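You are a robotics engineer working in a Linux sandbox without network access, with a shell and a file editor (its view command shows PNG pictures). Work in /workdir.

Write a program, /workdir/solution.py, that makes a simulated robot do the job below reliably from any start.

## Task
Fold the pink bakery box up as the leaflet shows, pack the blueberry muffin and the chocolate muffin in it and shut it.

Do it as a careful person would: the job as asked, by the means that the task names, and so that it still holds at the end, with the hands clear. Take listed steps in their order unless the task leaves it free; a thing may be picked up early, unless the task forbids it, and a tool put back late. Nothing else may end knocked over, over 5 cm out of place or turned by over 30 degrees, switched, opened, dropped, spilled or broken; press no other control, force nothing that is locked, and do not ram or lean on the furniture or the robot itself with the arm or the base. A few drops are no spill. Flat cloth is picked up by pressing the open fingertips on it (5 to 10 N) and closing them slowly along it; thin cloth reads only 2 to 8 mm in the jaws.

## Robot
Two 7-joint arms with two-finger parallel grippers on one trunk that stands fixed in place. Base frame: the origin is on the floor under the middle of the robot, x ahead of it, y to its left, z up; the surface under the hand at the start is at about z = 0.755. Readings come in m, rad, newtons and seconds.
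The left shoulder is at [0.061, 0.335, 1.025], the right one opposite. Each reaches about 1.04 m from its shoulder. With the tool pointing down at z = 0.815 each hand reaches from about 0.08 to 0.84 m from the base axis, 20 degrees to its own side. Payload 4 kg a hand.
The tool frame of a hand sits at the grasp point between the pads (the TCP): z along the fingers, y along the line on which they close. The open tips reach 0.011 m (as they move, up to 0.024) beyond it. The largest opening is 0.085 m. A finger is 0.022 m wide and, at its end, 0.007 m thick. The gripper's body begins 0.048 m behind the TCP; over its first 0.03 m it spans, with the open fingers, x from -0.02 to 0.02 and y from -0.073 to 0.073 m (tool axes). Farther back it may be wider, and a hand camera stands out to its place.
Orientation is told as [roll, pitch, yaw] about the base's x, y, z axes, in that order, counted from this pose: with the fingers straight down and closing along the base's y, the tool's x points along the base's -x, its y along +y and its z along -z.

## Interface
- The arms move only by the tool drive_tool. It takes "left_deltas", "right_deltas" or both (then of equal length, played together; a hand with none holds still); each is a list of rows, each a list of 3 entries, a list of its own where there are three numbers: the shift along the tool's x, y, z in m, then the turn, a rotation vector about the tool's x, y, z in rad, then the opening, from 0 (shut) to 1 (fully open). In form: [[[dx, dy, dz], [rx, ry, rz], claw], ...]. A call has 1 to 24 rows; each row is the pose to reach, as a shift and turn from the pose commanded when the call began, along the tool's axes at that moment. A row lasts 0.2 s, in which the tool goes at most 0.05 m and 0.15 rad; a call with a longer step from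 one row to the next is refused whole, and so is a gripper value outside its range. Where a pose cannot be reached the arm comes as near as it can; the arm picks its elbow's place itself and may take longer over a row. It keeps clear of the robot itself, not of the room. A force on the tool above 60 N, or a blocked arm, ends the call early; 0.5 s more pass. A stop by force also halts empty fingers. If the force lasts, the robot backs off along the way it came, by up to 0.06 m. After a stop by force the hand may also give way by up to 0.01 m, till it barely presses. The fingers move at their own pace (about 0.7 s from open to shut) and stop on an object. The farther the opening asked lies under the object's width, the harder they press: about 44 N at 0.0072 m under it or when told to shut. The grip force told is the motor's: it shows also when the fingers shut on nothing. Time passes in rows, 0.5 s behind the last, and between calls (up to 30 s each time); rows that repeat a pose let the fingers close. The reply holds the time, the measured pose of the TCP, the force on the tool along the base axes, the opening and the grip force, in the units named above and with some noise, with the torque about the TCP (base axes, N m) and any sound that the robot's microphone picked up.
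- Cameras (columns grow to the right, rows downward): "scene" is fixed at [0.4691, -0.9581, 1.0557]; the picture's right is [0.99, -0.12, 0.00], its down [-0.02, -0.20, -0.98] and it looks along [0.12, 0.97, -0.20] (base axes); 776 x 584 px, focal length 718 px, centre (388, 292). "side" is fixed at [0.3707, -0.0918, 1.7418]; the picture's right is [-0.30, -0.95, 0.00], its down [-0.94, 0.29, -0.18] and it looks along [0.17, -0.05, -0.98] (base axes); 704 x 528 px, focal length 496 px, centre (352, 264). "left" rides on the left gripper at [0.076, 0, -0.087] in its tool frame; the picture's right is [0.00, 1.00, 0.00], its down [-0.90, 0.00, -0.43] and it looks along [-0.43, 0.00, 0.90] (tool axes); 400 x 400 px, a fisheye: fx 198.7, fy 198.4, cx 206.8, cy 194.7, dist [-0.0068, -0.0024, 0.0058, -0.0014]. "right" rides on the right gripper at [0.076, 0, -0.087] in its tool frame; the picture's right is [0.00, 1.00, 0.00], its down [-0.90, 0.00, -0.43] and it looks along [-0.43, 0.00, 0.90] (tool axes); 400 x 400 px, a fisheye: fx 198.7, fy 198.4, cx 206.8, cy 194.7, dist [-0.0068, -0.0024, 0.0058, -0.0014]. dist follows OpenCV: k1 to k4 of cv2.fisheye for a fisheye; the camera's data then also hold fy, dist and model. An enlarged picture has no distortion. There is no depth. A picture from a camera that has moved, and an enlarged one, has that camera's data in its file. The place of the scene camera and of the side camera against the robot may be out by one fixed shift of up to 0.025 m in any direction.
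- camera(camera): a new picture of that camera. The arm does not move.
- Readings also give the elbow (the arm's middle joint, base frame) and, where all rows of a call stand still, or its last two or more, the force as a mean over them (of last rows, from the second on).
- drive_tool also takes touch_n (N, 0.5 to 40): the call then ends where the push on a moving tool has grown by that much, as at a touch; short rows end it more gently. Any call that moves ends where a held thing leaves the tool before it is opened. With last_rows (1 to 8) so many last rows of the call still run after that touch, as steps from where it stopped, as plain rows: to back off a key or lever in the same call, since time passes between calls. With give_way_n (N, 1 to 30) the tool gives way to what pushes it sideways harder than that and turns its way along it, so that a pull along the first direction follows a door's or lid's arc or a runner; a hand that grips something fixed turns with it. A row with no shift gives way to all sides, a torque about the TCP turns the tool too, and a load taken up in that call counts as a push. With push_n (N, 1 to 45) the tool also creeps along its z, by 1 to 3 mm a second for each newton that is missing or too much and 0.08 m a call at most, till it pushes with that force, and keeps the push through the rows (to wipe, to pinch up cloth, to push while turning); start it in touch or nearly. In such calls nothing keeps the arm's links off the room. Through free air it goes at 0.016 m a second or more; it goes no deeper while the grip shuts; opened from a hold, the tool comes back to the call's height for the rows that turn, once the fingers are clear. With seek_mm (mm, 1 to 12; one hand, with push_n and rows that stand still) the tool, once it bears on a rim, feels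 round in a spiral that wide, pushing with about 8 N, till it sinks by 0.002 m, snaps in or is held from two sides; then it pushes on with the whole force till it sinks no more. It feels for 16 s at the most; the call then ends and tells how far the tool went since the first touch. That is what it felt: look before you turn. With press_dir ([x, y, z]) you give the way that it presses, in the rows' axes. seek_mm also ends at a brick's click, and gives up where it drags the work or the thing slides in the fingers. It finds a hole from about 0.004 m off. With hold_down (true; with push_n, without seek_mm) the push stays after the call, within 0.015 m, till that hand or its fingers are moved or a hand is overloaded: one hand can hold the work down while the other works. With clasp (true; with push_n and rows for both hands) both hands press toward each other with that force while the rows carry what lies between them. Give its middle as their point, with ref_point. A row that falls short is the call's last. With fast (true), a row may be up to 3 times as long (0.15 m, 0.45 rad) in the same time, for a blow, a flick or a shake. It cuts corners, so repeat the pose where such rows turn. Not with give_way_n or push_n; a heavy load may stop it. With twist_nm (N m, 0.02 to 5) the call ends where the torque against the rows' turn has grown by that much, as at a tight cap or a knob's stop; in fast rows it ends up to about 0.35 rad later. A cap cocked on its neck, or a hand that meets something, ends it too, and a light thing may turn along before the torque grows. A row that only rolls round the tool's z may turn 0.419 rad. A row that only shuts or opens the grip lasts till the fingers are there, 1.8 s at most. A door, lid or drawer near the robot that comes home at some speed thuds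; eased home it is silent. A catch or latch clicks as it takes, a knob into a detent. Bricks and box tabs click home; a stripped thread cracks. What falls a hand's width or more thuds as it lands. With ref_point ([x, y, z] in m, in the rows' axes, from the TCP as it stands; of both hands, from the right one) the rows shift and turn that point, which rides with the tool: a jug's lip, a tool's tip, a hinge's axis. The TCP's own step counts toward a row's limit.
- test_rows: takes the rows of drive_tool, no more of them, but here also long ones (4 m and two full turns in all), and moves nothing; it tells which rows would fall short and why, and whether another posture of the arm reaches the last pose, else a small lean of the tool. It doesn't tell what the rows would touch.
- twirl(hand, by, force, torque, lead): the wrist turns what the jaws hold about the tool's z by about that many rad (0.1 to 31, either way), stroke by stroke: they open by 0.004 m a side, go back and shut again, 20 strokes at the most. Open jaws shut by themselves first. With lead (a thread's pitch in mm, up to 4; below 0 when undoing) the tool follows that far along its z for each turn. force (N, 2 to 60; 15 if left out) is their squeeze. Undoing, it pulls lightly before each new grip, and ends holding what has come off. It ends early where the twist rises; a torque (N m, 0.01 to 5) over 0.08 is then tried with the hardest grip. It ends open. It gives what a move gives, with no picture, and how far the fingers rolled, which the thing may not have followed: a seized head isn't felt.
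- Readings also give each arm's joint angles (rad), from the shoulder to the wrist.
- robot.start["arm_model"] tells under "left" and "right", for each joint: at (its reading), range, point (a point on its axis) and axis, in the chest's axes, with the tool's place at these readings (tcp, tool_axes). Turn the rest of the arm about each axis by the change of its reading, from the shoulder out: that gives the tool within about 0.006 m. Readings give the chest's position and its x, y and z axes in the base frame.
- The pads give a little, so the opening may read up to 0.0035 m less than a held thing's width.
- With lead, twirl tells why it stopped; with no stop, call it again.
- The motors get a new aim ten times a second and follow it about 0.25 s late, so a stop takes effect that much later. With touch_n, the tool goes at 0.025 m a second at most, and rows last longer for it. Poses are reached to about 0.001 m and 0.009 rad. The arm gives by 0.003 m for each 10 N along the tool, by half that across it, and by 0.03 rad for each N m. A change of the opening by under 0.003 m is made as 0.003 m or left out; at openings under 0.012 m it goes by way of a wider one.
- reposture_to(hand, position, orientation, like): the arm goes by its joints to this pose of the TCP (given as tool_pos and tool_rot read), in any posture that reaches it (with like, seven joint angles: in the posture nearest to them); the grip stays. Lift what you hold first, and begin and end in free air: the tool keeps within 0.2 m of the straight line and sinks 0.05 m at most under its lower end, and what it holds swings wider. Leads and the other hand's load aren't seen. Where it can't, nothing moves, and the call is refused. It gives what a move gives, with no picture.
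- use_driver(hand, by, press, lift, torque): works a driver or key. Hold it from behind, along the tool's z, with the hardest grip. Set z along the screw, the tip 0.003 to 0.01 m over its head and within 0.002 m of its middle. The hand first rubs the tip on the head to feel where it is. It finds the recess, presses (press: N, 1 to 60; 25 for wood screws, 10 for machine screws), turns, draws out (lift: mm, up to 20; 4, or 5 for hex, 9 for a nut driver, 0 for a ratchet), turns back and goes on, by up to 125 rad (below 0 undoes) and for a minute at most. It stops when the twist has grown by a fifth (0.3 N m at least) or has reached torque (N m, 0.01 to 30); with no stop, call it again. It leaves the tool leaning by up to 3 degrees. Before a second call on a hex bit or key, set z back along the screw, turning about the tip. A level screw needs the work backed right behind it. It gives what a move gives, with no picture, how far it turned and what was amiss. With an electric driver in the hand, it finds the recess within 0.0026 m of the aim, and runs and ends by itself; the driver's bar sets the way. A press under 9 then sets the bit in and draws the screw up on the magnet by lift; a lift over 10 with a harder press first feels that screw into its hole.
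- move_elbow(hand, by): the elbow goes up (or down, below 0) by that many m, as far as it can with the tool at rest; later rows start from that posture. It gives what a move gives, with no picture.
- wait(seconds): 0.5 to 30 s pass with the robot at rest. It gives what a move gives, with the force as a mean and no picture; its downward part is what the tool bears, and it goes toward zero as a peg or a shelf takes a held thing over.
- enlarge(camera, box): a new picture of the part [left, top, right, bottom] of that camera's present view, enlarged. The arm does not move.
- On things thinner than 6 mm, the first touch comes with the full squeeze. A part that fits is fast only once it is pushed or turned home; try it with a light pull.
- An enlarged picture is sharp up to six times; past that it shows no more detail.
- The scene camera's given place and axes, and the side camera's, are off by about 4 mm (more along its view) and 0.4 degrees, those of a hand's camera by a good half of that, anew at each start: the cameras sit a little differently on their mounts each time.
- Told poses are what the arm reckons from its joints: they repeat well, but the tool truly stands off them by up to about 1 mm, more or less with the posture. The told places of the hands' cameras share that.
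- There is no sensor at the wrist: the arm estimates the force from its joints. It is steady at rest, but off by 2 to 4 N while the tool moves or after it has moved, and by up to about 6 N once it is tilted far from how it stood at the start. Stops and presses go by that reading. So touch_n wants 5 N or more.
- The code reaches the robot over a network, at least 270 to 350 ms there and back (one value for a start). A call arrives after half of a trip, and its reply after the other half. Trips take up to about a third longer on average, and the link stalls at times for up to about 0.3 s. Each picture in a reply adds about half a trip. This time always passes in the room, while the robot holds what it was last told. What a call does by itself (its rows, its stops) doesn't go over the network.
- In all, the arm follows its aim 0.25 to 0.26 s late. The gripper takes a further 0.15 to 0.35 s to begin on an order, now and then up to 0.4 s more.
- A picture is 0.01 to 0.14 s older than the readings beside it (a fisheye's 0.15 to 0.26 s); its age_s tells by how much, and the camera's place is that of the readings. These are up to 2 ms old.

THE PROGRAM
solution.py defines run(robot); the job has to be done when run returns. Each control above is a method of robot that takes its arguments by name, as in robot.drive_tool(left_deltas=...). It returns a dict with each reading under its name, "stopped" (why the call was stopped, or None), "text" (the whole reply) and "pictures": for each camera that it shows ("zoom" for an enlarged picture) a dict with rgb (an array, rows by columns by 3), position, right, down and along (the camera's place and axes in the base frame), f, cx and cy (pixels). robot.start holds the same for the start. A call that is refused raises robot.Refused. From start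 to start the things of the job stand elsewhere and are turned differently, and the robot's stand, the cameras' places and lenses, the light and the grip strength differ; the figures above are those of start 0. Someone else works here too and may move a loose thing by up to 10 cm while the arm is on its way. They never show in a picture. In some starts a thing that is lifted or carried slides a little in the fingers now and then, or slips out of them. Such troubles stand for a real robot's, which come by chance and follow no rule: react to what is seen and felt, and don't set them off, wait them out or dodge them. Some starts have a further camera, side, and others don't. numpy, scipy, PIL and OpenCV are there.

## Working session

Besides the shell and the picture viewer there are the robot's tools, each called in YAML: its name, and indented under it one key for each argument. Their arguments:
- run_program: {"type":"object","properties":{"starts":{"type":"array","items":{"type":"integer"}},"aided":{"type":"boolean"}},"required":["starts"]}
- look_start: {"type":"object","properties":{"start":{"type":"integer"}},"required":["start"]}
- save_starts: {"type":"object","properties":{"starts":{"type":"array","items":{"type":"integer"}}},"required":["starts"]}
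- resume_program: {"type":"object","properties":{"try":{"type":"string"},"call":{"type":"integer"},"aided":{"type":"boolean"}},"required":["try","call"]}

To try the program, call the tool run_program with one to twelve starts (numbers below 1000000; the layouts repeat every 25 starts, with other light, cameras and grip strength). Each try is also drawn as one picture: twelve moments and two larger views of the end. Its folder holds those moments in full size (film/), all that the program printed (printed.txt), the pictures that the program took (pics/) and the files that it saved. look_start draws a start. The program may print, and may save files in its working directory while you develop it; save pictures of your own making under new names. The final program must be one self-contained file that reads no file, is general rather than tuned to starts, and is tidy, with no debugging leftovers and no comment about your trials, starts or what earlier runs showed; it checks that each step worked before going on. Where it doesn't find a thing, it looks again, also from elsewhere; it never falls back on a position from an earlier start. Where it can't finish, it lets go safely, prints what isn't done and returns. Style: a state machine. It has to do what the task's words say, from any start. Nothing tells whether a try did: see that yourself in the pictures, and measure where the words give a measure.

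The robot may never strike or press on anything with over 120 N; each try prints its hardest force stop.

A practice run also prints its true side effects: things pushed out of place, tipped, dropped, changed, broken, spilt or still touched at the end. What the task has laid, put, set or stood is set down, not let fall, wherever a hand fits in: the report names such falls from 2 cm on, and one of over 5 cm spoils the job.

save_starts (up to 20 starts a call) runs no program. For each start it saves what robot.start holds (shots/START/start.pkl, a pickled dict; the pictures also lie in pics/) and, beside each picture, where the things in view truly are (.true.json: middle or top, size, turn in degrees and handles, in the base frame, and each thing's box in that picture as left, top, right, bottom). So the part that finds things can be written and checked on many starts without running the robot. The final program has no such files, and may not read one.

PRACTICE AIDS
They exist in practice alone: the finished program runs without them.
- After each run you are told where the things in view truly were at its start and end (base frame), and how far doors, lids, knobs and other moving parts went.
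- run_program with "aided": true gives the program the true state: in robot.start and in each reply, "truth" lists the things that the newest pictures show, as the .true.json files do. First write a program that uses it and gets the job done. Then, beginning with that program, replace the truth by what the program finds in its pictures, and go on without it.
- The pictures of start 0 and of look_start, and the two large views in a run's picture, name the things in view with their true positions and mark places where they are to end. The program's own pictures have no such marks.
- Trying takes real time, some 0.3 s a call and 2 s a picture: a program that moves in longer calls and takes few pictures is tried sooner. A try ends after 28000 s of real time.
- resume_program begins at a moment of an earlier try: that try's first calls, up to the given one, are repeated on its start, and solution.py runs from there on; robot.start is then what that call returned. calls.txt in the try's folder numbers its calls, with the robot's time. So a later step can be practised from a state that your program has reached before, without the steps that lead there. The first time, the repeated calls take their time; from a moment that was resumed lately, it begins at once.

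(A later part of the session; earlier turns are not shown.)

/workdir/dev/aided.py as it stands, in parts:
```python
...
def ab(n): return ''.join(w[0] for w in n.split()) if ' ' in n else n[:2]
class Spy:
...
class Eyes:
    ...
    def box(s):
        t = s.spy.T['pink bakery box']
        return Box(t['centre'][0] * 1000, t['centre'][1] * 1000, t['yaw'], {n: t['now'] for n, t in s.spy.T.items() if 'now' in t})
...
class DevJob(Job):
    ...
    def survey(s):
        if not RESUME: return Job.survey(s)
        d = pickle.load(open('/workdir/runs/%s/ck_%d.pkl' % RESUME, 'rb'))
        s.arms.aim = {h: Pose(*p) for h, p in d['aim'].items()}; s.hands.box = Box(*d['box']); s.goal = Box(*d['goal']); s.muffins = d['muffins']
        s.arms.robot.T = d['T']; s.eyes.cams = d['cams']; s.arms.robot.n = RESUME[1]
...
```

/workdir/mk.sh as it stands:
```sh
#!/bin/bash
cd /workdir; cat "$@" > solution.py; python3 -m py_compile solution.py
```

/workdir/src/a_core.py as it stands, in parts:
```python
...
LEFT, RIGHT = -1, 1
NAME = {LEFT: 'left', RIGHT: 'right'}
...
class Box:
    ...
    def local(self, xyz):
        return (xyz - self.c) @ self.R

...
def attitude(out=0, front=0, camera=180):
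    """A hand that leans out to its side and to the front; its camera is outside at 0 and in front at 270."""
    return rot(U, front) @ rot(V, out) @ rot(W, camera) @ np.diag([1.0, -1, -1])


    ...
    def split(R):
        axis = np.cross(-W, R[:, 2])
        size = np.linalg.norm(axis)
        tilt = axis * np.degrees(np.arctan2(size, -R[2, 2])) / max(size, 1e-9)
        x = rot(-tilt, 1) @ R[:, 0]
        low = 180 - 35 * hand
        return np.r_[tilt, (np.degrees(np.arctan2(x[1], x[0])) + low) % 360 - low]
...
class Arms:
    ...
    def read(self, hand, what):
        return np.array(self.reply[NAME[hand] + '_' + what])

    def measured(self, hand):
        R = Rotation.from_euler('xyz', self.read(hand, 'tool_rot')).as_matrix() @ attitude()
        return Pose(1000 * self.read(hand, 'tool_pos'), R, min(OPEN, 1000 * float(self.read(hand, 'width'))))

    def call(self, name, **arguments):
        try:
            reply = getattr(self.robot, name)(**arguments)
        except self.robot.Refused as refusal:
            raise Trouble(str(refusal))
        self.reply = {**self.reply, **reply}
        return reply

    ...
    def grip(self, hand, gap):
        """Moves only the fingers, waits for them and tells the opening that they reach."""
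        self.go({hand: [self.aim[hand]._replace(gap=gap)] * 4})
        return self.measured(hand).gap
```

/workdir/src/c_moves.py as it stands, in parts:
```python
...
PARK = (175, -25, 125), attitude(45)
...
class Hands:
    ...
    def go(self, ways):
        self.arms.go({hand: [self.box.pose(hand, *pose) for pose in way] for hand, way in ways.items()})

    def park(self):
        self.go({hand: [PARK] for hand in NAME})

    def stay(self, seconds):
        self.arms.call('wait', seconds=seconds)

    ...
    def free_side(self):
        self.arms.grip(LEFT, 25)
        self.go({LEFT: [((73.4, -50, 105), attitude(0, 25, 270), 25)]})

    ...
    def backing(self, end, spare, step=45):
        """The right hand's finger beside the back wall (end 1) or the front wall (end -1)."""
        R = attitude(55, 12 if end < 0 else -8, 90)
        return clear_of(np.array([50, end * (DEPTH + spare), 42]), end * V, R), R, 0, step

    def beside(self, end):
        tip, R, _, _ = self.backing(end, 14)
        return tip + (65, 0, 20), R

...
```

```bash
cd /workdir; grep -l "click" runs/*/printed.txt; grep -h "heard" runs/*/printed.txt | cut -c1-150 | sort | uniq -c; grep -n "rwt=\|lwt=" runs/02[6-9]*/printed.txt | cut -c1-170 | tail -30; ls runs/040_start7/pics | tail -32 | grep png
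```

```text
runs/040_start7/printed.txt
      1   TXT 103 ['heard: click', 'stopped in row 19 (left hand): the held thing left the tool; the commanded pose is now the measured one']
      1   TXT 150 ['heard: thud', 'stopped in row 5 (left hand): the held thing left the tool; the commanded pose is now the measured one']
runs/027_start22/printed.txt:17:[92] 90 bw=76 fw=90 l=1 lbe=88 lfe=91 rbe=89 rfe=90 riw=14 rlw=-1 row=90 rwt=74 | [-0.8 -3.   1. ] (-93.0, 0) F [-0.2 -0.2 -2.8] [ 2.8 -2.
runs/027_start22/printed.txt:19:[94] shut bw=76 fw=90 l=1 lbe=88 lfe=91 rbe=89 rfe=89 riw=65 rlw=-1 row=89 rwt=100 | [ 1.2 -2.9  1. ] (-93.0, 0) F [ 0.2 -4.  -4.2] [2.9 5
runs/027_start22/printed.txt:21:[96] open bw=76 fw=90 l=1 lbe=88 lfe=91 low=1 rbe=88 rfe=89 riw=39 rlw=-1 row=51 rwt=55 | [ 0.2 -3.   2. ] (-93.0, 1) F [-0.4  0.4 -1.2] [
runs/027_start22/printed.txt:22:[98] free fw=89 l=1 lbe=88 lfe=91 rbe=88 rfe=89 riw=39 rlw=-1 row=50 rwt=55 tf=1 | [ 0.2 -3.   1. ] (-93.0, 0) F [ 0.2  0.1 -3. ] [ 1.3 -0
runs/027_start22/printed.txt:27:[103] pinch bw=76 fw=82 lbe=88 lfe=91 liw=1 lwt=1 rbe=88 rfe=90 riw=45 row=54 rwt=65 | [3.9 1.2 4. ] (-89.0, 4) F [-1.7  0.6 -1.1] [ 2.1 -
runs/027_start22/printed.txt:28:[107] down bw=75 fw=79 lfe=91 rbe=88 rfe=90 riw=43 row=59 rwt=58 | [10.6  8.6  1. ] (-93.0, 0) F [-0.1  2.2 -1. ] [ -2.4 -11.9  25.1]
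runs/027_start22/printed.txt:29:[109] 91 fw=79 lbe=88 lfe=91 rbe=88 rfe=90 riw=43 row=59 rwt=58 | [10.6  8.6  1. ] (-93.0, 0) F [-1.   0.  -1.4] [ -1.8 -10.9  24.9]
runs/027_start22/printed.txt:31:[112] rest bw=75 fw=79 lfe=91 rbe=88 rfe=90 riw=43 row=59 rwt=58 | [10.6  8.6  1. ] (-93.0, 0) F [-2.1 -1.7 -3.6] [-1.6 -9.8 24.5]
runs/027_start22/printed.txt:32:[114] 90 bw=75 fw=79 lbe=88 lfe=91 rbe=88 rfe=90 riw=43 row=59 rwt=58 | [10.6  8.6  1. ] (-93.0, 0) F [-1.5  1.6 -2.2] [-1.3 -9.2 24.3]
runs/027_start22/printed.txt:34:[116] shut fw=79 lbe=88 lfe=76 rbe=88 rfe=90 riw=43 row=59 rwt=58 | [9.6 8.5 1. ] (-93.0, 0) F [ 0.5 -3.9 -0.9] [-0.8 -7.4 23.4]
runs/027_start22/printed.txt:36:[118] open bw=75 fw=79 lbe=88 lfe=76 rbe=88 rfe=90 riw=43 row=59 rwt=58 | [9.6 8.5 1. ] (-93.0, 0) F [ 0.7 -1.1 -2.1] [-0.9 -7.7 22.9]
runs/027_start22/printed.txt:37:[120] free fw=81 lbe=88 lfe=76 rfe=90 riw=39 row=51 rwt=55 tf=1 | [ 8.  19.4  1. ] (-87.0, 0) F [ 0.2 -0.6 -2.9] [ 1.7 -1.3 -1.5]
runs/028_start22/printed.txt:2:[93] 146 bw=76 fw=90 l=1 lbe=88 lfe=91 rbe=90 rfe=90 riw=44 rlw=-1 row=90 rwt=103 | [-0.8 -3.   1. ] (-93.0, 0) F [-0.8 -0.2 -2.7] [ 1.9 -0
runs/028_start22/printed.txt:4:[95] (26, 25.6) bw=76 fw=90 l=1 lbe=88 lfe=91 rbe=90 rfe=90 riw=50 rlw=-1 row=90 rwt=103 | [ 0.2 -3.   1. ] (-93.0, 0) F [-1.  -1.  -2.4] [
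runs/028_start22/printed.txt:5:[97] (21, 21.2) bw=76 fw=90 l=1 lbe=88 lfe=91 rbe=90 rfe=90 riw=55 rlw=-1 row=90 rwt=103 | [ 0.2 -3.   1. ] (-93.0, 0) F [-0.1 -1.4 -1.6] [
runs/028_start22/printed.txt:6:[99] (16, 16.400000000000002) bw=76 fw=90 l=1 lbe=88 lfe=91 rbe=89 rfe=89 riw=64 rlw=-1 row=89 rwt=100 | [ 0.2 -3.   1. ] (-93.0, 0) F [-0.
runs/028_start22/printed.txt:7:[101] (11, 14.0) bw=76 fw=90 l=1 lbe=88 lfe=91 rbe=89 rfe=89 riw=78 rlw=-1 row=89 rwt=90 | [ 1.2 -2.9  2. ] (-93.0, 1) F [-0.7 -2.9 -2.9] [
runs/028_start22/printed.txt:8:[103] (6, 6.4) bw=76 fw=91 l=1 lbe=88 lfe=91 rbe=89 rfe=89 riw=107 rlw=-1 row=90 rwt=74 | [ 1.2 -2.9  2. ] (-93.0, 1) F [-1.3 -3.  -1.4] [ 
runs/028_start22/printed.txt:9:[105] (0, 6.4) bw=76 fw=91 l=1 lbe=88 lfe=91 rbe=89 rfe=89 riw=107 rlw=-1 row=90 rwt=74 | [ 1.2 -2.9  2. ] (-93.0, 1) F [ 0.  -2.4 -0.7] [ 
runs/028_start22/printed.txt:10:[107] open bw=76 fw=90 lbe=88 lfe=91 rbe=89 rfe=89 riw=98 rlw=-1 row=90 rwt=82 | [ 0.2 -3.   1. ] (-93.0, 0) F [-1.1 -0.3 -1.2] [ 0.6 -1.5
runs/029_start22/printed.txt:2:[108] free fw=90 lbe=88 lfe=91 rbe=89 rfe=89 riw=98 rlw=-1 row=90 rwt=82 tf=1 | [0. 0. 1.] (-93.0, 0) F [-0.4 -0.3 -2.9] [ 2.  -0.6  0.8]
runs/029_start22/printed.txt:4:[110] pinch bw=76 fw=88 lfe=91 liw=1 lwt=1 rbe=89 rfe=89 riw=97 rlw=-1 row=90 rwt=82 | [-0.9 -2.   3. ] (-93.0, 3) F [-1.1  0.9 -1.5] [ 3.1
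runs/029_start22/printed.txt:5:[114] down bw=75 fw=90 lfe=91 liw=8 low=14 lwt=8 rbe=89 rfe=89 riw=97 row=90 rwt=82 | [ 0.1 -2.   1. ] (-93.0, 0) F [-2.  -0.1 -1.7] [ 2.  
runs/029_start22/printed.txt:6:[116] 91 fw=90 lbe=90 lfe=91 liw=5 low=90 lwt=9 rbe=89 rfe=89 riw=97 row=90 rwt=82 | [ 1.1 -1.9  1. ] (-93.0, 0) F [-1.6  3.9 -2.3] [ 1.5 -
runs/029_start22/printed.txt:7:[119] rest bw=75 fw=90 lfe=91 liw=5 low=49 lwt=9 rbe=89 rfe=89 riw=97 row=90 rwt=82 | [ 0.1 -2.   1. ] (-93.0, 0) F [-1.6 -0.7 -3.1] [ 1.4 
runs/029_start22/printed.txt:8:[122] ('shut', 6.4) fw=89 lbe=89 lfe=89 liw=106 low=90 lwt=74 rbe=89 rfe=89 riw=97 row=90 rwt=83 | [ 0.1 -2.   1. ] (-93.0, 0) F [-0.8  0.5
runs/029_start22/printed.txt:9:[124] open bw=75 fw=90 lfe=89 liw=97 low=90 lwt=82 rbe=89 rfe=89 riw=97 row=90 rwt=83 | [ 0.1 -2.   1. ] (-93.0, 0) F [ 1.9 -1.3 -2.5] [ 1.
runs/029_start22/printed.txt:10:[126] free lbe=89 lfe=89 liw=97 low=90 lwt=82 rfe=89 riw=97 rlw=-1 row=90 rwt=83 | [ 0.1 -2.   1. ] (-93.0, 0) F [ 0.6 -1.7 -1.7] [-0.6 -2
runs/029_start22/printed.txt:13:[130] splay bw=68 fw=90 lbe=89 lfe=89 liw=97 low=90 lwt=83 rbe=89 rfe=89 riw=97 row=90 rwt=83 | [ 0.5 -9.   1. ] (-93.0, 0) F [ 0.1 -1.2 -
runs/029_start22/printed.txt:14:[132] rest bw=68 fw=90 liw=97 low=90 lwt=83 riw=97 rlw=-1 row=90 rwt=83 tf=1 | [ 0.5 -9.   1. ] (-93.0, 0) F [ 1.5 -0.6 -3.7] [ 1.2 -0.2 -
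128_left.png
129_zoom.png
130_right.png
131_zoom.png
132_side.png
143_left.png
144_zoom.png
145_right.png
146_zoom.png
147_side.png
149_left.png
160_left.png
161_zoom.png
162_right.png
163_zoom.png
164_side.png
```

View /workdir/runs/040_start4/film.png

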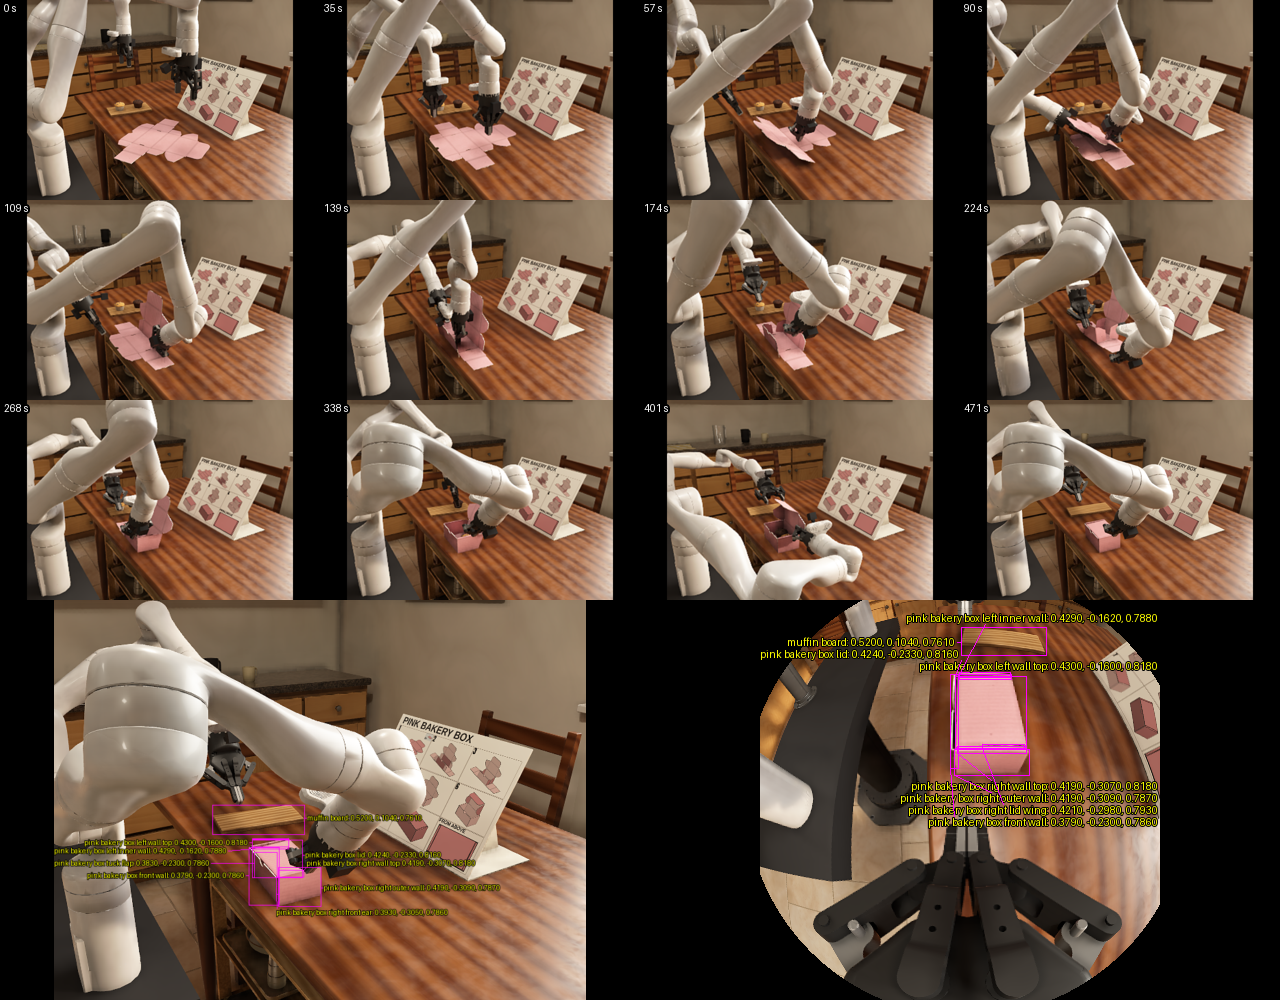

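```bash
cd /workdir; awk '$1>=99 && $1<=106' runs/040_start7/joints.txt | sed 's/.*\] \[\(.*\)\] \[\(.*\)\]$/\1 | \2/'; sed -n '100,108p' runs/040_start7/calls.txt; cat >> dev/aided.py <<'E'
def resumed(robot, ck):
    global RESUME
    RESUME = ck; j = DevJob(Spy(robot)); j.survey()
    def report(tag='', names=None, cam=None):
        s = j.arms.robot; s.fresh = {}; j.arms.call('camera', camera=cam or ('side' if 'side' in j.eyes.cams else 'scene')); b = j.eyes.box()
        print(f'[{s.n}]', tag, j.hands.box.local(b.c)[:2], b.yaw, ' '.join(f"{ab(n)}={t['now']:.0f}" for n, t in sorted(s.fresh.items()) if 'now' in t and (not names or ab(n) in names.split())),
              'F', *[j.arms.read(h, 'contact_force') for h in NAME], 'gap', *[round(j.arms.measured(h).gap, 1) for h in NAME])
    return j, report
E
cat > dev/x1.py <<'E'
def run(robot):
    j, report = resumed(robot, ('040_start7', 102)); H = j.hands; N = 'lt li lo fr rt ri'
    report('start', N); H.stay(5); report('later', N)
    R = attitude(0, 25, 270)
    H.go({LEFT: [((76, -50, 105), R, 30), ((73.4, -38, 78), R, 30)]}); report('above', N)
    H.go({LEFT: [((73.4, -24, 47), R, 30, 15)]}); report('down', N)
    for g in (22, 15, 11, 8, 0):
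        j.arms.grip(LEFT, g); report(g, N)
    H.free_side(); H.park(); report('free', N)
    R = attitude(0, 0, 270)
    H.go({RIGHT: [((73.4, -8, 100), R), ((73.4, -8, 68), R, 0, 15)]}); report('above', N)
    for w in (64.5, 63, 61.5, 60):
        H.go({RIGHT: [((73.4, -8, w), R, 0, 3)]}); report(w, N)
    H.go({RIGHT: [((73.4, -8, 100), R)]}); report('off', N)
E
./mk.sh src/a_core.py src/b_eyes.py src/c_moves.py src/d_job.py dev/aided.py dev/x1.py
```

```text
0.4, 0.6, -1.2 | 0.9, -1.4, 1.7
0.5, 0.5, -0.8 | 0.8, -1.5, 1.8
0.6, 0.6, -0.7 | 0.9, -1.3, 2.2
1.6, 0.7, 1.3 | 0.0, -0.1, 1.2
100 286.9 s camera
101 287.5 s enlarge
102 288.1 s camera
103 293.4 s drive_tool
104 294.5 s drive_tool
105 296.8 s drive_tool
106 302.5 s drive_tool
107 304.0 s drive_tool
108 306.2 s drive_tool
```

resume_program:
  try: "040_start7"
  call: 102
  aided: true

```text
start 7: the program ran to its end; ended at 338 s after 33 calls; force stops 0; side effects: none; picture: runs/041_start7/film.png
truly, at the start (base frame, m): pink bakery box middle [0.645, -0.171, 0.756], turned -67.0 degrees; blueberry muffin middle [0.643, 0.113, 0.787], turned 103.0 degrees; pink bakery box inside top [0.649, -0.169, 0.757], turned -67.0 degrees; chocolate muffin middle [0.74, 0.135, 0.787], turned 143.0 degrees; muffin board middle [0.692, 0.124, 0.761], turned -77.0 degrees; pink bakery box left inner wall middle [0.578, -0.011, 0.756], turned to -0.0 degrees (shut 90.0, open 0.0); pink bakery box left wall top middle [0.591, -0.041, 0.756], turned to -0.0 degrees (shut 90.0, open 0.0); pink bakery box left outer wall middle [0.604, -0.072, 0.756], turned to -0.0 degrees (shut 90.0, open 0.0); pink bakery box front wall middle [0.577, -0.199, 0.756], turned to 0.0 degrees (shut 90.0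, open 0.0); pink bakery box left front ear middle [0.543, -0.114, 0.756], turned to -0.0 degrees (shut 90.0, open 0.0); pink bakery box left back ear middle [0.677, -0.058, 0.756], turned to 0.0 degrees (shut 90.0, open 0.0); pink bakery box right front ear middle [0.614, -0.284, 0.756], turned to -0.0 degrees (shut 90.0, open 0.0); pink bakery box left lid wing middle [0.747, -0.031, 0.756], turned to 0.0 degrees (shut 90.0, open 0.0); pink bakery box right outer wall middle [0.686, -0.27, 0.756], turned to -0.0 degrees (shut 90.0, open 0.0)
truly, at the end (base frame, m): pink bakery box middle [0.567, -0.207, 0.756], turned -94.0 degrees; blueberry muffin middle [0.643, 0.113, 0.787], turned 103.0 degrees; pink bakery box inside top [0.571, -0.207, 0.757], turned -94.0 degrees; chocolate muffin middle [0.74, 0.135, 0.787], turned 143.0 degrees; pink bakery box right lid wing middle [0.607, -0.3, 0.86], turned to 1.2 degrees (shut 90.0, open 0.0); pink bakery box right wall top middle [0.562, -0.28, 0.818], turned to 88.3 degrees (shut 90.0, open 0.0); pink bakery box lid middle [0.614, -0.21, 0.86], turned to 0.4 degrees (shut 90.0, open 0.0); pink bakery box right inner wall middle [0.562, -0.277, 0.788], turned to 91.0 degrees (shut 90.0, open 0.0); pink bakery box right outer wall middle [0.562, -0.283, 0.787], turned to 89.5 degrees (shut 90.0, open 0.0); pink bakery box right front ear middle [0.537, -0.278, 0.785], turned to 89.3 degrees (shut 90.0, open 0.0); pink bakery box right back ear middle [0.588, -0.282, 0.786], turned to 89.3 degrees (shut 90.0, open 0.0); pink bakery box tuck flap middle [0.615, -0.21, 0.93], turned to 1.1 degrees (shut 90.0, open 0.0); pink bakery box front wall middle [0.523, -0.204, 0.787], turned to 89.7 degrees (shut 90.0, open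 0.0); pink bakery box back wall middle [0.611, -0.21, 0.787], turned to 87.8 degrees (shut 90.0, open 0.0); pink bakery box left lid wing middle [0.62, -0.12, 0.86], turned to 0.0 degrees (shut 90.0, open 0.0); pink bakery box left wall top middle [0.572, -0.133, 0.818], turned to 81.4 degrees (shut 90.0, open 0.0)
truly, parts that move: pink bakery box left inner wall turns from 90 (shut) to 0 (open) degrees: -0 at the start, -0 to 107.5 on the way, 97.9 at the end; pink bakery box left wall top turns from 90 (shut) to 0 (open) degrees: -0 at the start, -0 to 81.4 on the way, 81.4 at the end; pink bakery box left outer wall turns from 90 (shut) to 0 (open) degrees: -0 at the start, -0 to 90.4 on the way, 89.6 at the end; pink bakery box front wall turns from 90 (shut) to 0 (open) degrees: 0 at the start, 0 to 147 on the way, 89.7 at the end; pink bakery box left front ear turns from 90 (shut) to 0 (open) degrees: -0 at the start, -21.1 to 154.8 on the way, 89.4 at the end; pink bakery box left back ear turns from 90 (shut) to 0 (open) degrees: 0 at the start, -10.1 to 150.5 on the way, 89.2 at the end; pink bakery box right front ear turns from 90 (shut) to 0 (open) degrees: -0 at the start, -21.1 to 158 on the way, 89.3 at the end; pink bakery box left lid wing turns from 90 (shut) to 0 (open) degrees: 0 at the start, 0 to 0 on the way, 0 at the end
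[103] start [0. 0.] -94.0 li=100 lo=90 lt=80 ri=98 rt=81 F [0.8 1.5 1.5] [ 0.4 -1.   0.4] gap 0.0 0.0
[105] later [0. 0.] -94.0 li=100 lo=90 lt=80 ri=98 rt=81 F [0.9 1.4 1.4] [ 0.3 -1.2  0.4] gap 0.0 0.0
[107] above [0. 0.] -94.0 fr=90 li=100 lo=90 lt=80 li=1 rt=81 F [0.  0.8 0.8] [ 1.  -2.4  0.4] gap 30.7 0.0
[109] down [ 0.1 -2. ] -91.0 fr=90 li=99 lo=90 lt=80 li=0 ri=98 rt=81 F [1.1 0.5 0.8] [ 0.9 -2.3  2. ] gap 29.6 0.0
[111] 22 [ 0.1 -2. ] -91.0 fr=90 li=99 lo=90 lt=80 li=0 ri=98 rt=81 F [1.1 0.5 0.8] [ 0.8 -2.2  2. ] gap 21.6 0.0
[113] 15 [ 0.1 -2. ] -91.0 fr=90 li=99 lo=90 lt=80 li=0 ri=98 rt=81 F [1.1 0.5 0.9] [ 1.  -2.2  2. ] gap 14.3 0.0
[115] 11 [ 0.1 -2. ] -91.0 fr=90 li=99 lo=90 lt=80 li=0 ri=98 rt=81 F [1.2 0.5 0.8] [ 0.9 -2.2  1.9] gap 10.4 0.0
[117] 8 [ 0.5 -7. ] -95.0 fr=90 li=99 lo=90 lt=81 li=0 ri=98 rt=81 F [1.1 0.5 0.8] [ 0.8 -2.   1.8] gap 7.3 0.0
[119] 0 [ 0.4 -6. ] -94.0 fr=90 li=99 lo=90 lt=81 li=0 ri=98 rt=81 F [1.3 0.6 0.7] [ 1.  -2.1  1.7] gap 6.8 0.0
[123] free [ 0.4 -6. ] -94.0 li=98 lo=90 lt=81 ri=98 rt=81 F [ 0.7  1.7 -0.8] [-0.2 -2.4  1.5] gap 0.8 0.0
[125] above [ 0.4 -6. ] -94.0 fr=90 lt=81 li=0 ri=98 rt=81 F [0.8 2.5 1.2] [-0.4  2.5  1.7] gap 0.8 0.0
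[127] 64.5 [ 0.4 -6. ] -94.0 fr=90 lt=81 li=0 ri=97 rt=83 F [0.7 2.6 1.1] [1.1 1.3 1.7] gap 0.8 0.0
  TXT 128 ['heard: click']
[129] 63 [ 0.4 -6. ] -94.0 fr=90 lt=81 li=0 ri=91 rt=88 F [0.6 2.7 1.2] [-0.3  1.   4.3] gap 0.8 0.0
[131] 61.5 [ 0.4 -6. ] -94.0 fr=90 lt=81 li=0 ri=91 rt=88 F [0.9 2.6 1.2] [-1.2  0.4  7.4] gap 0.8 0.0
[133] 60 [ 0.4 -6. ] -94.0 fr=90 lt=81 li=0 ri=91 rt=88 F [0.8 2.5 1.2] [-1.8  0.5  9.4] gap 0.8 0.0
[135] off [ 0.4 -6. ] -94.0 fr=90 lt=81 li=0 ri=91 rt=88 F [0.6 2.5 0.9] [1.1 0.6 1.5] gap 0.8 0.0
```

```bash
cd /workdir; cat > dev/x2.py <<'E'
def run(robot):
    j, report = resumed(robot, ('040_start4', 177)); H = j.hands; N = 'fr ba li tu lt rt rw lw'
    R = attitude(10, 0, 180)
    H.go({RIGHT: [((73.4, -8, 100), attitude(0, 0, 270)), ((74.5, -8, 68), attitude(0, 0, 270), 0, 15), ((74.5, -8, 60), attitude(0, 0, 270), 0, 3), ((74.5, -8, 100), attitude(0, 0, 270)), PARK]}); report('right', N)
    H.go({LEFT: [((73.4, -8, 100), attitude(0, 0, 270)), ((74.5, -8, 68), attitude(0, 0, 270), 0, 15), ((74.5, -8, 60), attitude(0, 0, 270), 0, 3), ((74.5, -8, 100), attitude(0, 0, 270)), PARK]}); report('left', N)
    H.go({LEFT: [((0, -28, 100), R), ((0, -28, 68), R, 0, 15)]})
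    for w in (63, 61, 59, 57):
        H.go({LEFT: [((0, -28, w), R, 0, 3)]}); report(w, N)
    H.go({RIGHT: [H.beside(-1), H.backing(-1, 14, 25)]})
    for d in (3, 0, -2, -4):
        H.go({RIGHT: [H.backing(-1, d, 3)]}); report(d, N)
    H.go({LEFT: [((0, -28, 100), R, 0, 10)]}); report('lid free', N)
    H.go({RIGHT: [H.backing(-1, 14, 5), H.beside(-1)]}); H.park(); report('off', N)
    H.stay(20); report('later', N)
E
./mk.sh src/a_core.py src/b_eyes.py src/c_moves.py src/d_job.py dev/aided.py dev/x2.py; cat runs/040_start22/joints.txt | sed 's/^\([0-9]*\).*\] \[\(.*\)\] \[\(.*\)\]$/\1 \2 | \3/'; ls runs/040_start22/film
```

```text
6 -0.6, 1.0, -2.2 | 0.3, -1.3, -1.4
10 3.3, 1.0, 3.7 | 3.8, -0.2, 5.3
11 0.3, -1.3, -2.4 | 1.6, 0.0, -0.3
12 -2.2, 0.4, -1.4 | 0.1, -3.2, -0.8
00_0s.png
01_0s.png
02_8s.png
03_8s.png
04_8s.png
05_15s.png
06_15s.png
07_20s.png
08_20s.png
09_20s.png
10_21s.png
11_21s.png
```

resume_program:
  try: "040_start4"
  call: 177
  aided: true

```text
start 4: the program ran to its end; ended at 539 s after 31 calls; force stops 0; side effects: none; picture: runs/042_start4/film.png
truly, at the start (base frame, m): pink bakery box middle [0.472, -0.221, 0.756], turned -149.0 degrees; blueberry muffin middle [0.47, 0.112, 0.787], turned 81.0 degrees; pink bakery box inside top [0.474, -0.224, 0.757], turned -149.0 degrees; chocolate muffin middle [0.569, 0.097, 0.787], turned 121.0 degrees; muffin board middle [0.52, 0.104, 0.761], turned -99.0 degrees; pink bakery box right lid wing middle [0.469, -0.394, 0.756], turned to 0.0 degrees (shut 90.0, open 0.0); pink bakery box lid middle [0.547, -0.348, 0.756], turned to -0.0 degrees (shut 90.0, open 0.0); pink bakery box tuck flap middle [0.582, -0.409, 0.756], turned to -0.0 degrees (shut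 90.0, open 0.0); pink bakery box right back ear middle [0.429, -0.33, 0.756], turned to 0.0 degrees (shut 90.0, open 0.0); pink bakery box back wall middle [0.51, -0.285, 0.756], turned to -0.0 degrees (shut 90.0, open 0.0); pink bakery box left lid wing middle [0.624, -0.302, 0.756], turned to 0.0 degrees (shut 90.0, open 0.0); pink bakery box right outer wall middle [0.379, -0.275, 0.756], turned to -0.0 degrees (shut 90.0, open 0.0); pink bakery box left back ear middle [0.588, -0.237, 0.756], turned to 0.0 degrees (shut 90.0, open 0.0); pink bakery box right wall top middle [0.351, -0.292, 0.756], turned to -0.0 degrees (shut 90.0, open 0.0); pink bakery box right inner wall middle [0.323, -0.309, 0.756], turned to -0.0 degrees (shut 90.0, open 0.0); pink bakery box left outer wall middle [0.564, -0.167, 0.756], turned to -0.0 degrees (shut 90.0, open 0.0)
truly, at the end (base frame, m): pink bakery box middle [0.428, -0.233, 0.756], turned -92.0 degrees; blueberry muffin middle [0.44, -0.262, 0.777], turned 16.0 degrees; pink bakery box inside top [0.432, -0.233, 0.757], turned -92.0 degrees; chocolate muffin middle [0.443, -0.203, 0.777], turned 53.0 degrees; pink bakery box left wall top middle [0.43, -0.159, 0.818], turned to 88.7 degrees (shut 90.0, open 0.0); pink bakery box right wall top middle [0.425, -0.307, 0.818], turned to 89.6 degrees (shut 90.0, open 0.0); pink bakery box left outer wall middle [0.43, -0.157, 0.787], turned to 89.6 degrees (shut 90.0, open 0.0); pink bakery box right front ear middle [0.4, -0.305, 0.785], turned to 89.3 degrees (shut 90.0, open 0.0); pink bakery box right outer wall middle [0.425, -0.309, 0.787], turned to 89.6 degrees (shut 90.0, open 0.0); pink bakery box left front ear middle [0.405, -0.158, 0.785], turned to 89.5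 degrees (shut 90.0, open 0.0); pink bakery box left inner wall middle [0.43, -0.162, 0.788], turned to 90.6 degrees (shut 90.0, open 0.0); pink bakery box left lid wing middle [0.431, -0.168, 0.793], turned to 97.1 degrees (shut 90.0, open 0.0); pink bakery box right inner wall middle [0.425, -0.304, 0.788], turned to 89.7 degrees (shut 90.0, open 0.0); pink bakery box right lid wing middle [0.427, -0.298, 0.793], turned to 96.0 degrees (shut 90.0, open 0.0); pink bakery box left back ear middle [0.455, -0.16, 0.785], turned to 89.4 degrees (shut 90.0, open 0.0); pink bakery box right back ear middle [0.449, -0.307, 0.785], turned to 89.4 degrees (shut 90.0, open 0.0)
truly, parts that move: pink bakery box right lid wing turns from 90 (shut) to 0 (open) degrees: 0 at the start, -1 to 162.7 on the way, 96 at the end; pink bakery box lid turns from 90 (shut) to 0 (open) degrees: -0 at the start, -0.9 to 91.6 on the way, 91.5 at the end; pink bakery box tuck flap turns from 90 (shut) to 0 (open) degrees: -0 at the start, -0 to 111.3 on the way, 88.1 at the end; pink bakery box right back ear turns from 90 (shut) to 0 (open) degrees: 0 at the start, -10.7 to 150.5 on the way, 89.4 at the end; pink bakery box back wall turns from 90 (shut) to 0 (open) degrees: -0 at the start, -0 to 143.3 on the way, 91.3 at the end; pink bakery box left lid wing turns from 90 (shut) to 0 (open) degrees: 0 at the start, 0 to 164.7 on the way, 97.1 at the end; pink bakery box right outer wall turns from 90 (shut) to 0 (open) degrees: -0 at the start, -0 to 90.4 on the way, 89.6 at the end; pink bakery box left back ear turns from 90 (shut) to 0 (open) degrees: 0 at the start, -10.7 to 153.3 on the way, 89.4 at the end
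  TXT 178 ['heard: click']
[180] right [0. 0.] -94.0 li=94 lt=85 lw=97 rt=90 rw=96 F [-0.4  1.2 -0.2] [-2.2  0.6  0.9] gap 0.0 0.0
  TXT 181 ['heard: click']
[183] left [0. 0.] -94.0 li=91 lt=89 lw=97 rt=90 rw=96 F [ 0.1 -0.1  0.5] [-2.1  0.9 -0.3] gap 0.0 0.0
[186] 63 [0. 0.] -94.0 ba=91 fr=89 li=91 lt=89 lw=97 li=92 rt=90 rw=96 tu=88 F [0.5 0.6 2. ] [-1.4  0.3 -0.9] gap 0.0 0.0
[188] 61 [0. 0.] -94.0 ba=91 fr=89 li=91 lt=89 lw=97 li=92 rt=90 rw=96 tu=88 F [0.2 0.7 4.6] [-1.4  0.3 -0.8] gap 0.0 0.0
[190] 59 [0. 0.] -94.0 ba=91 fr=89 li=91 lt=89 lw=97 li=92 rt=90 rw=96 tu=88 F [-0.4  2.   7.2] [-1.4  0.3 -0.8] gap 0.0 0.0
[192] 57 [0. 0.] -94.0 ba=91 fr=89 li=91 lt=89 lw=97 li=92 rt=90 rw=96 tu=88 F [-0.9  2.9 10.2] [-1.4  0.2 -0.8] gap 0.0 0.0
[195] 3 [0. 0.] -94.0 ba=91 fr=89 lt=89 lw=97 li=92 rt=90 rw=96 tu=88 F [-0.6  2.8 10. ] [-3.4 -1.4 -0.6] gap 0.0 0.0
[197] 0 [0. 0.] -94.0 fr=89 lt=89 lw=97 li=92 rt=90 rw=96 tu=88 F [-0.5  2.8 10. ] [-3.5 -1.8 -0.8] gap 0.0 0.0
[199] -2 [0. 0.] -94.0 fr=89 lt=89 lw=97 li=92 rt=90 rw=96 tu=88 F [ 0.2  1.2 10.1] [-5.6 -2.6 -0.8] gap 0.0 0.0
[201] -4 [-0.1  2. ] -93.0 fr=89 lt=89 lw=97 li=92 rt=90 rw=96 tu=88 F [0.7 0.8 9.4] [-6.  -2.8 -0.8] gap 0.0 0.0
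[203] lid free [-0.2  3. ] -92.0 fr=89 lt=89 lw=97 li=92 rt=90 rw=96 tu=88 F [ 0.2  1.  -1.8] [-3.5 -1.2 -0.2] gap 0.0 0.0
[206] off [-0.2  3. ] -92.0 li=91 lt=89 lw=97 rt=90 rw=96 F [ 0.7  0.9 -0.1] [-1.8 -0.7 -0.5] gap 0.0 0.0
[208] later [-0.2  3. ] -92.0 li=91 lt=89 lw=97 rt=90 rw=96 F [ 0.6  0.9 -0.1] [-1.8 -0.7 -0.7] gap 0.0 0.0
```

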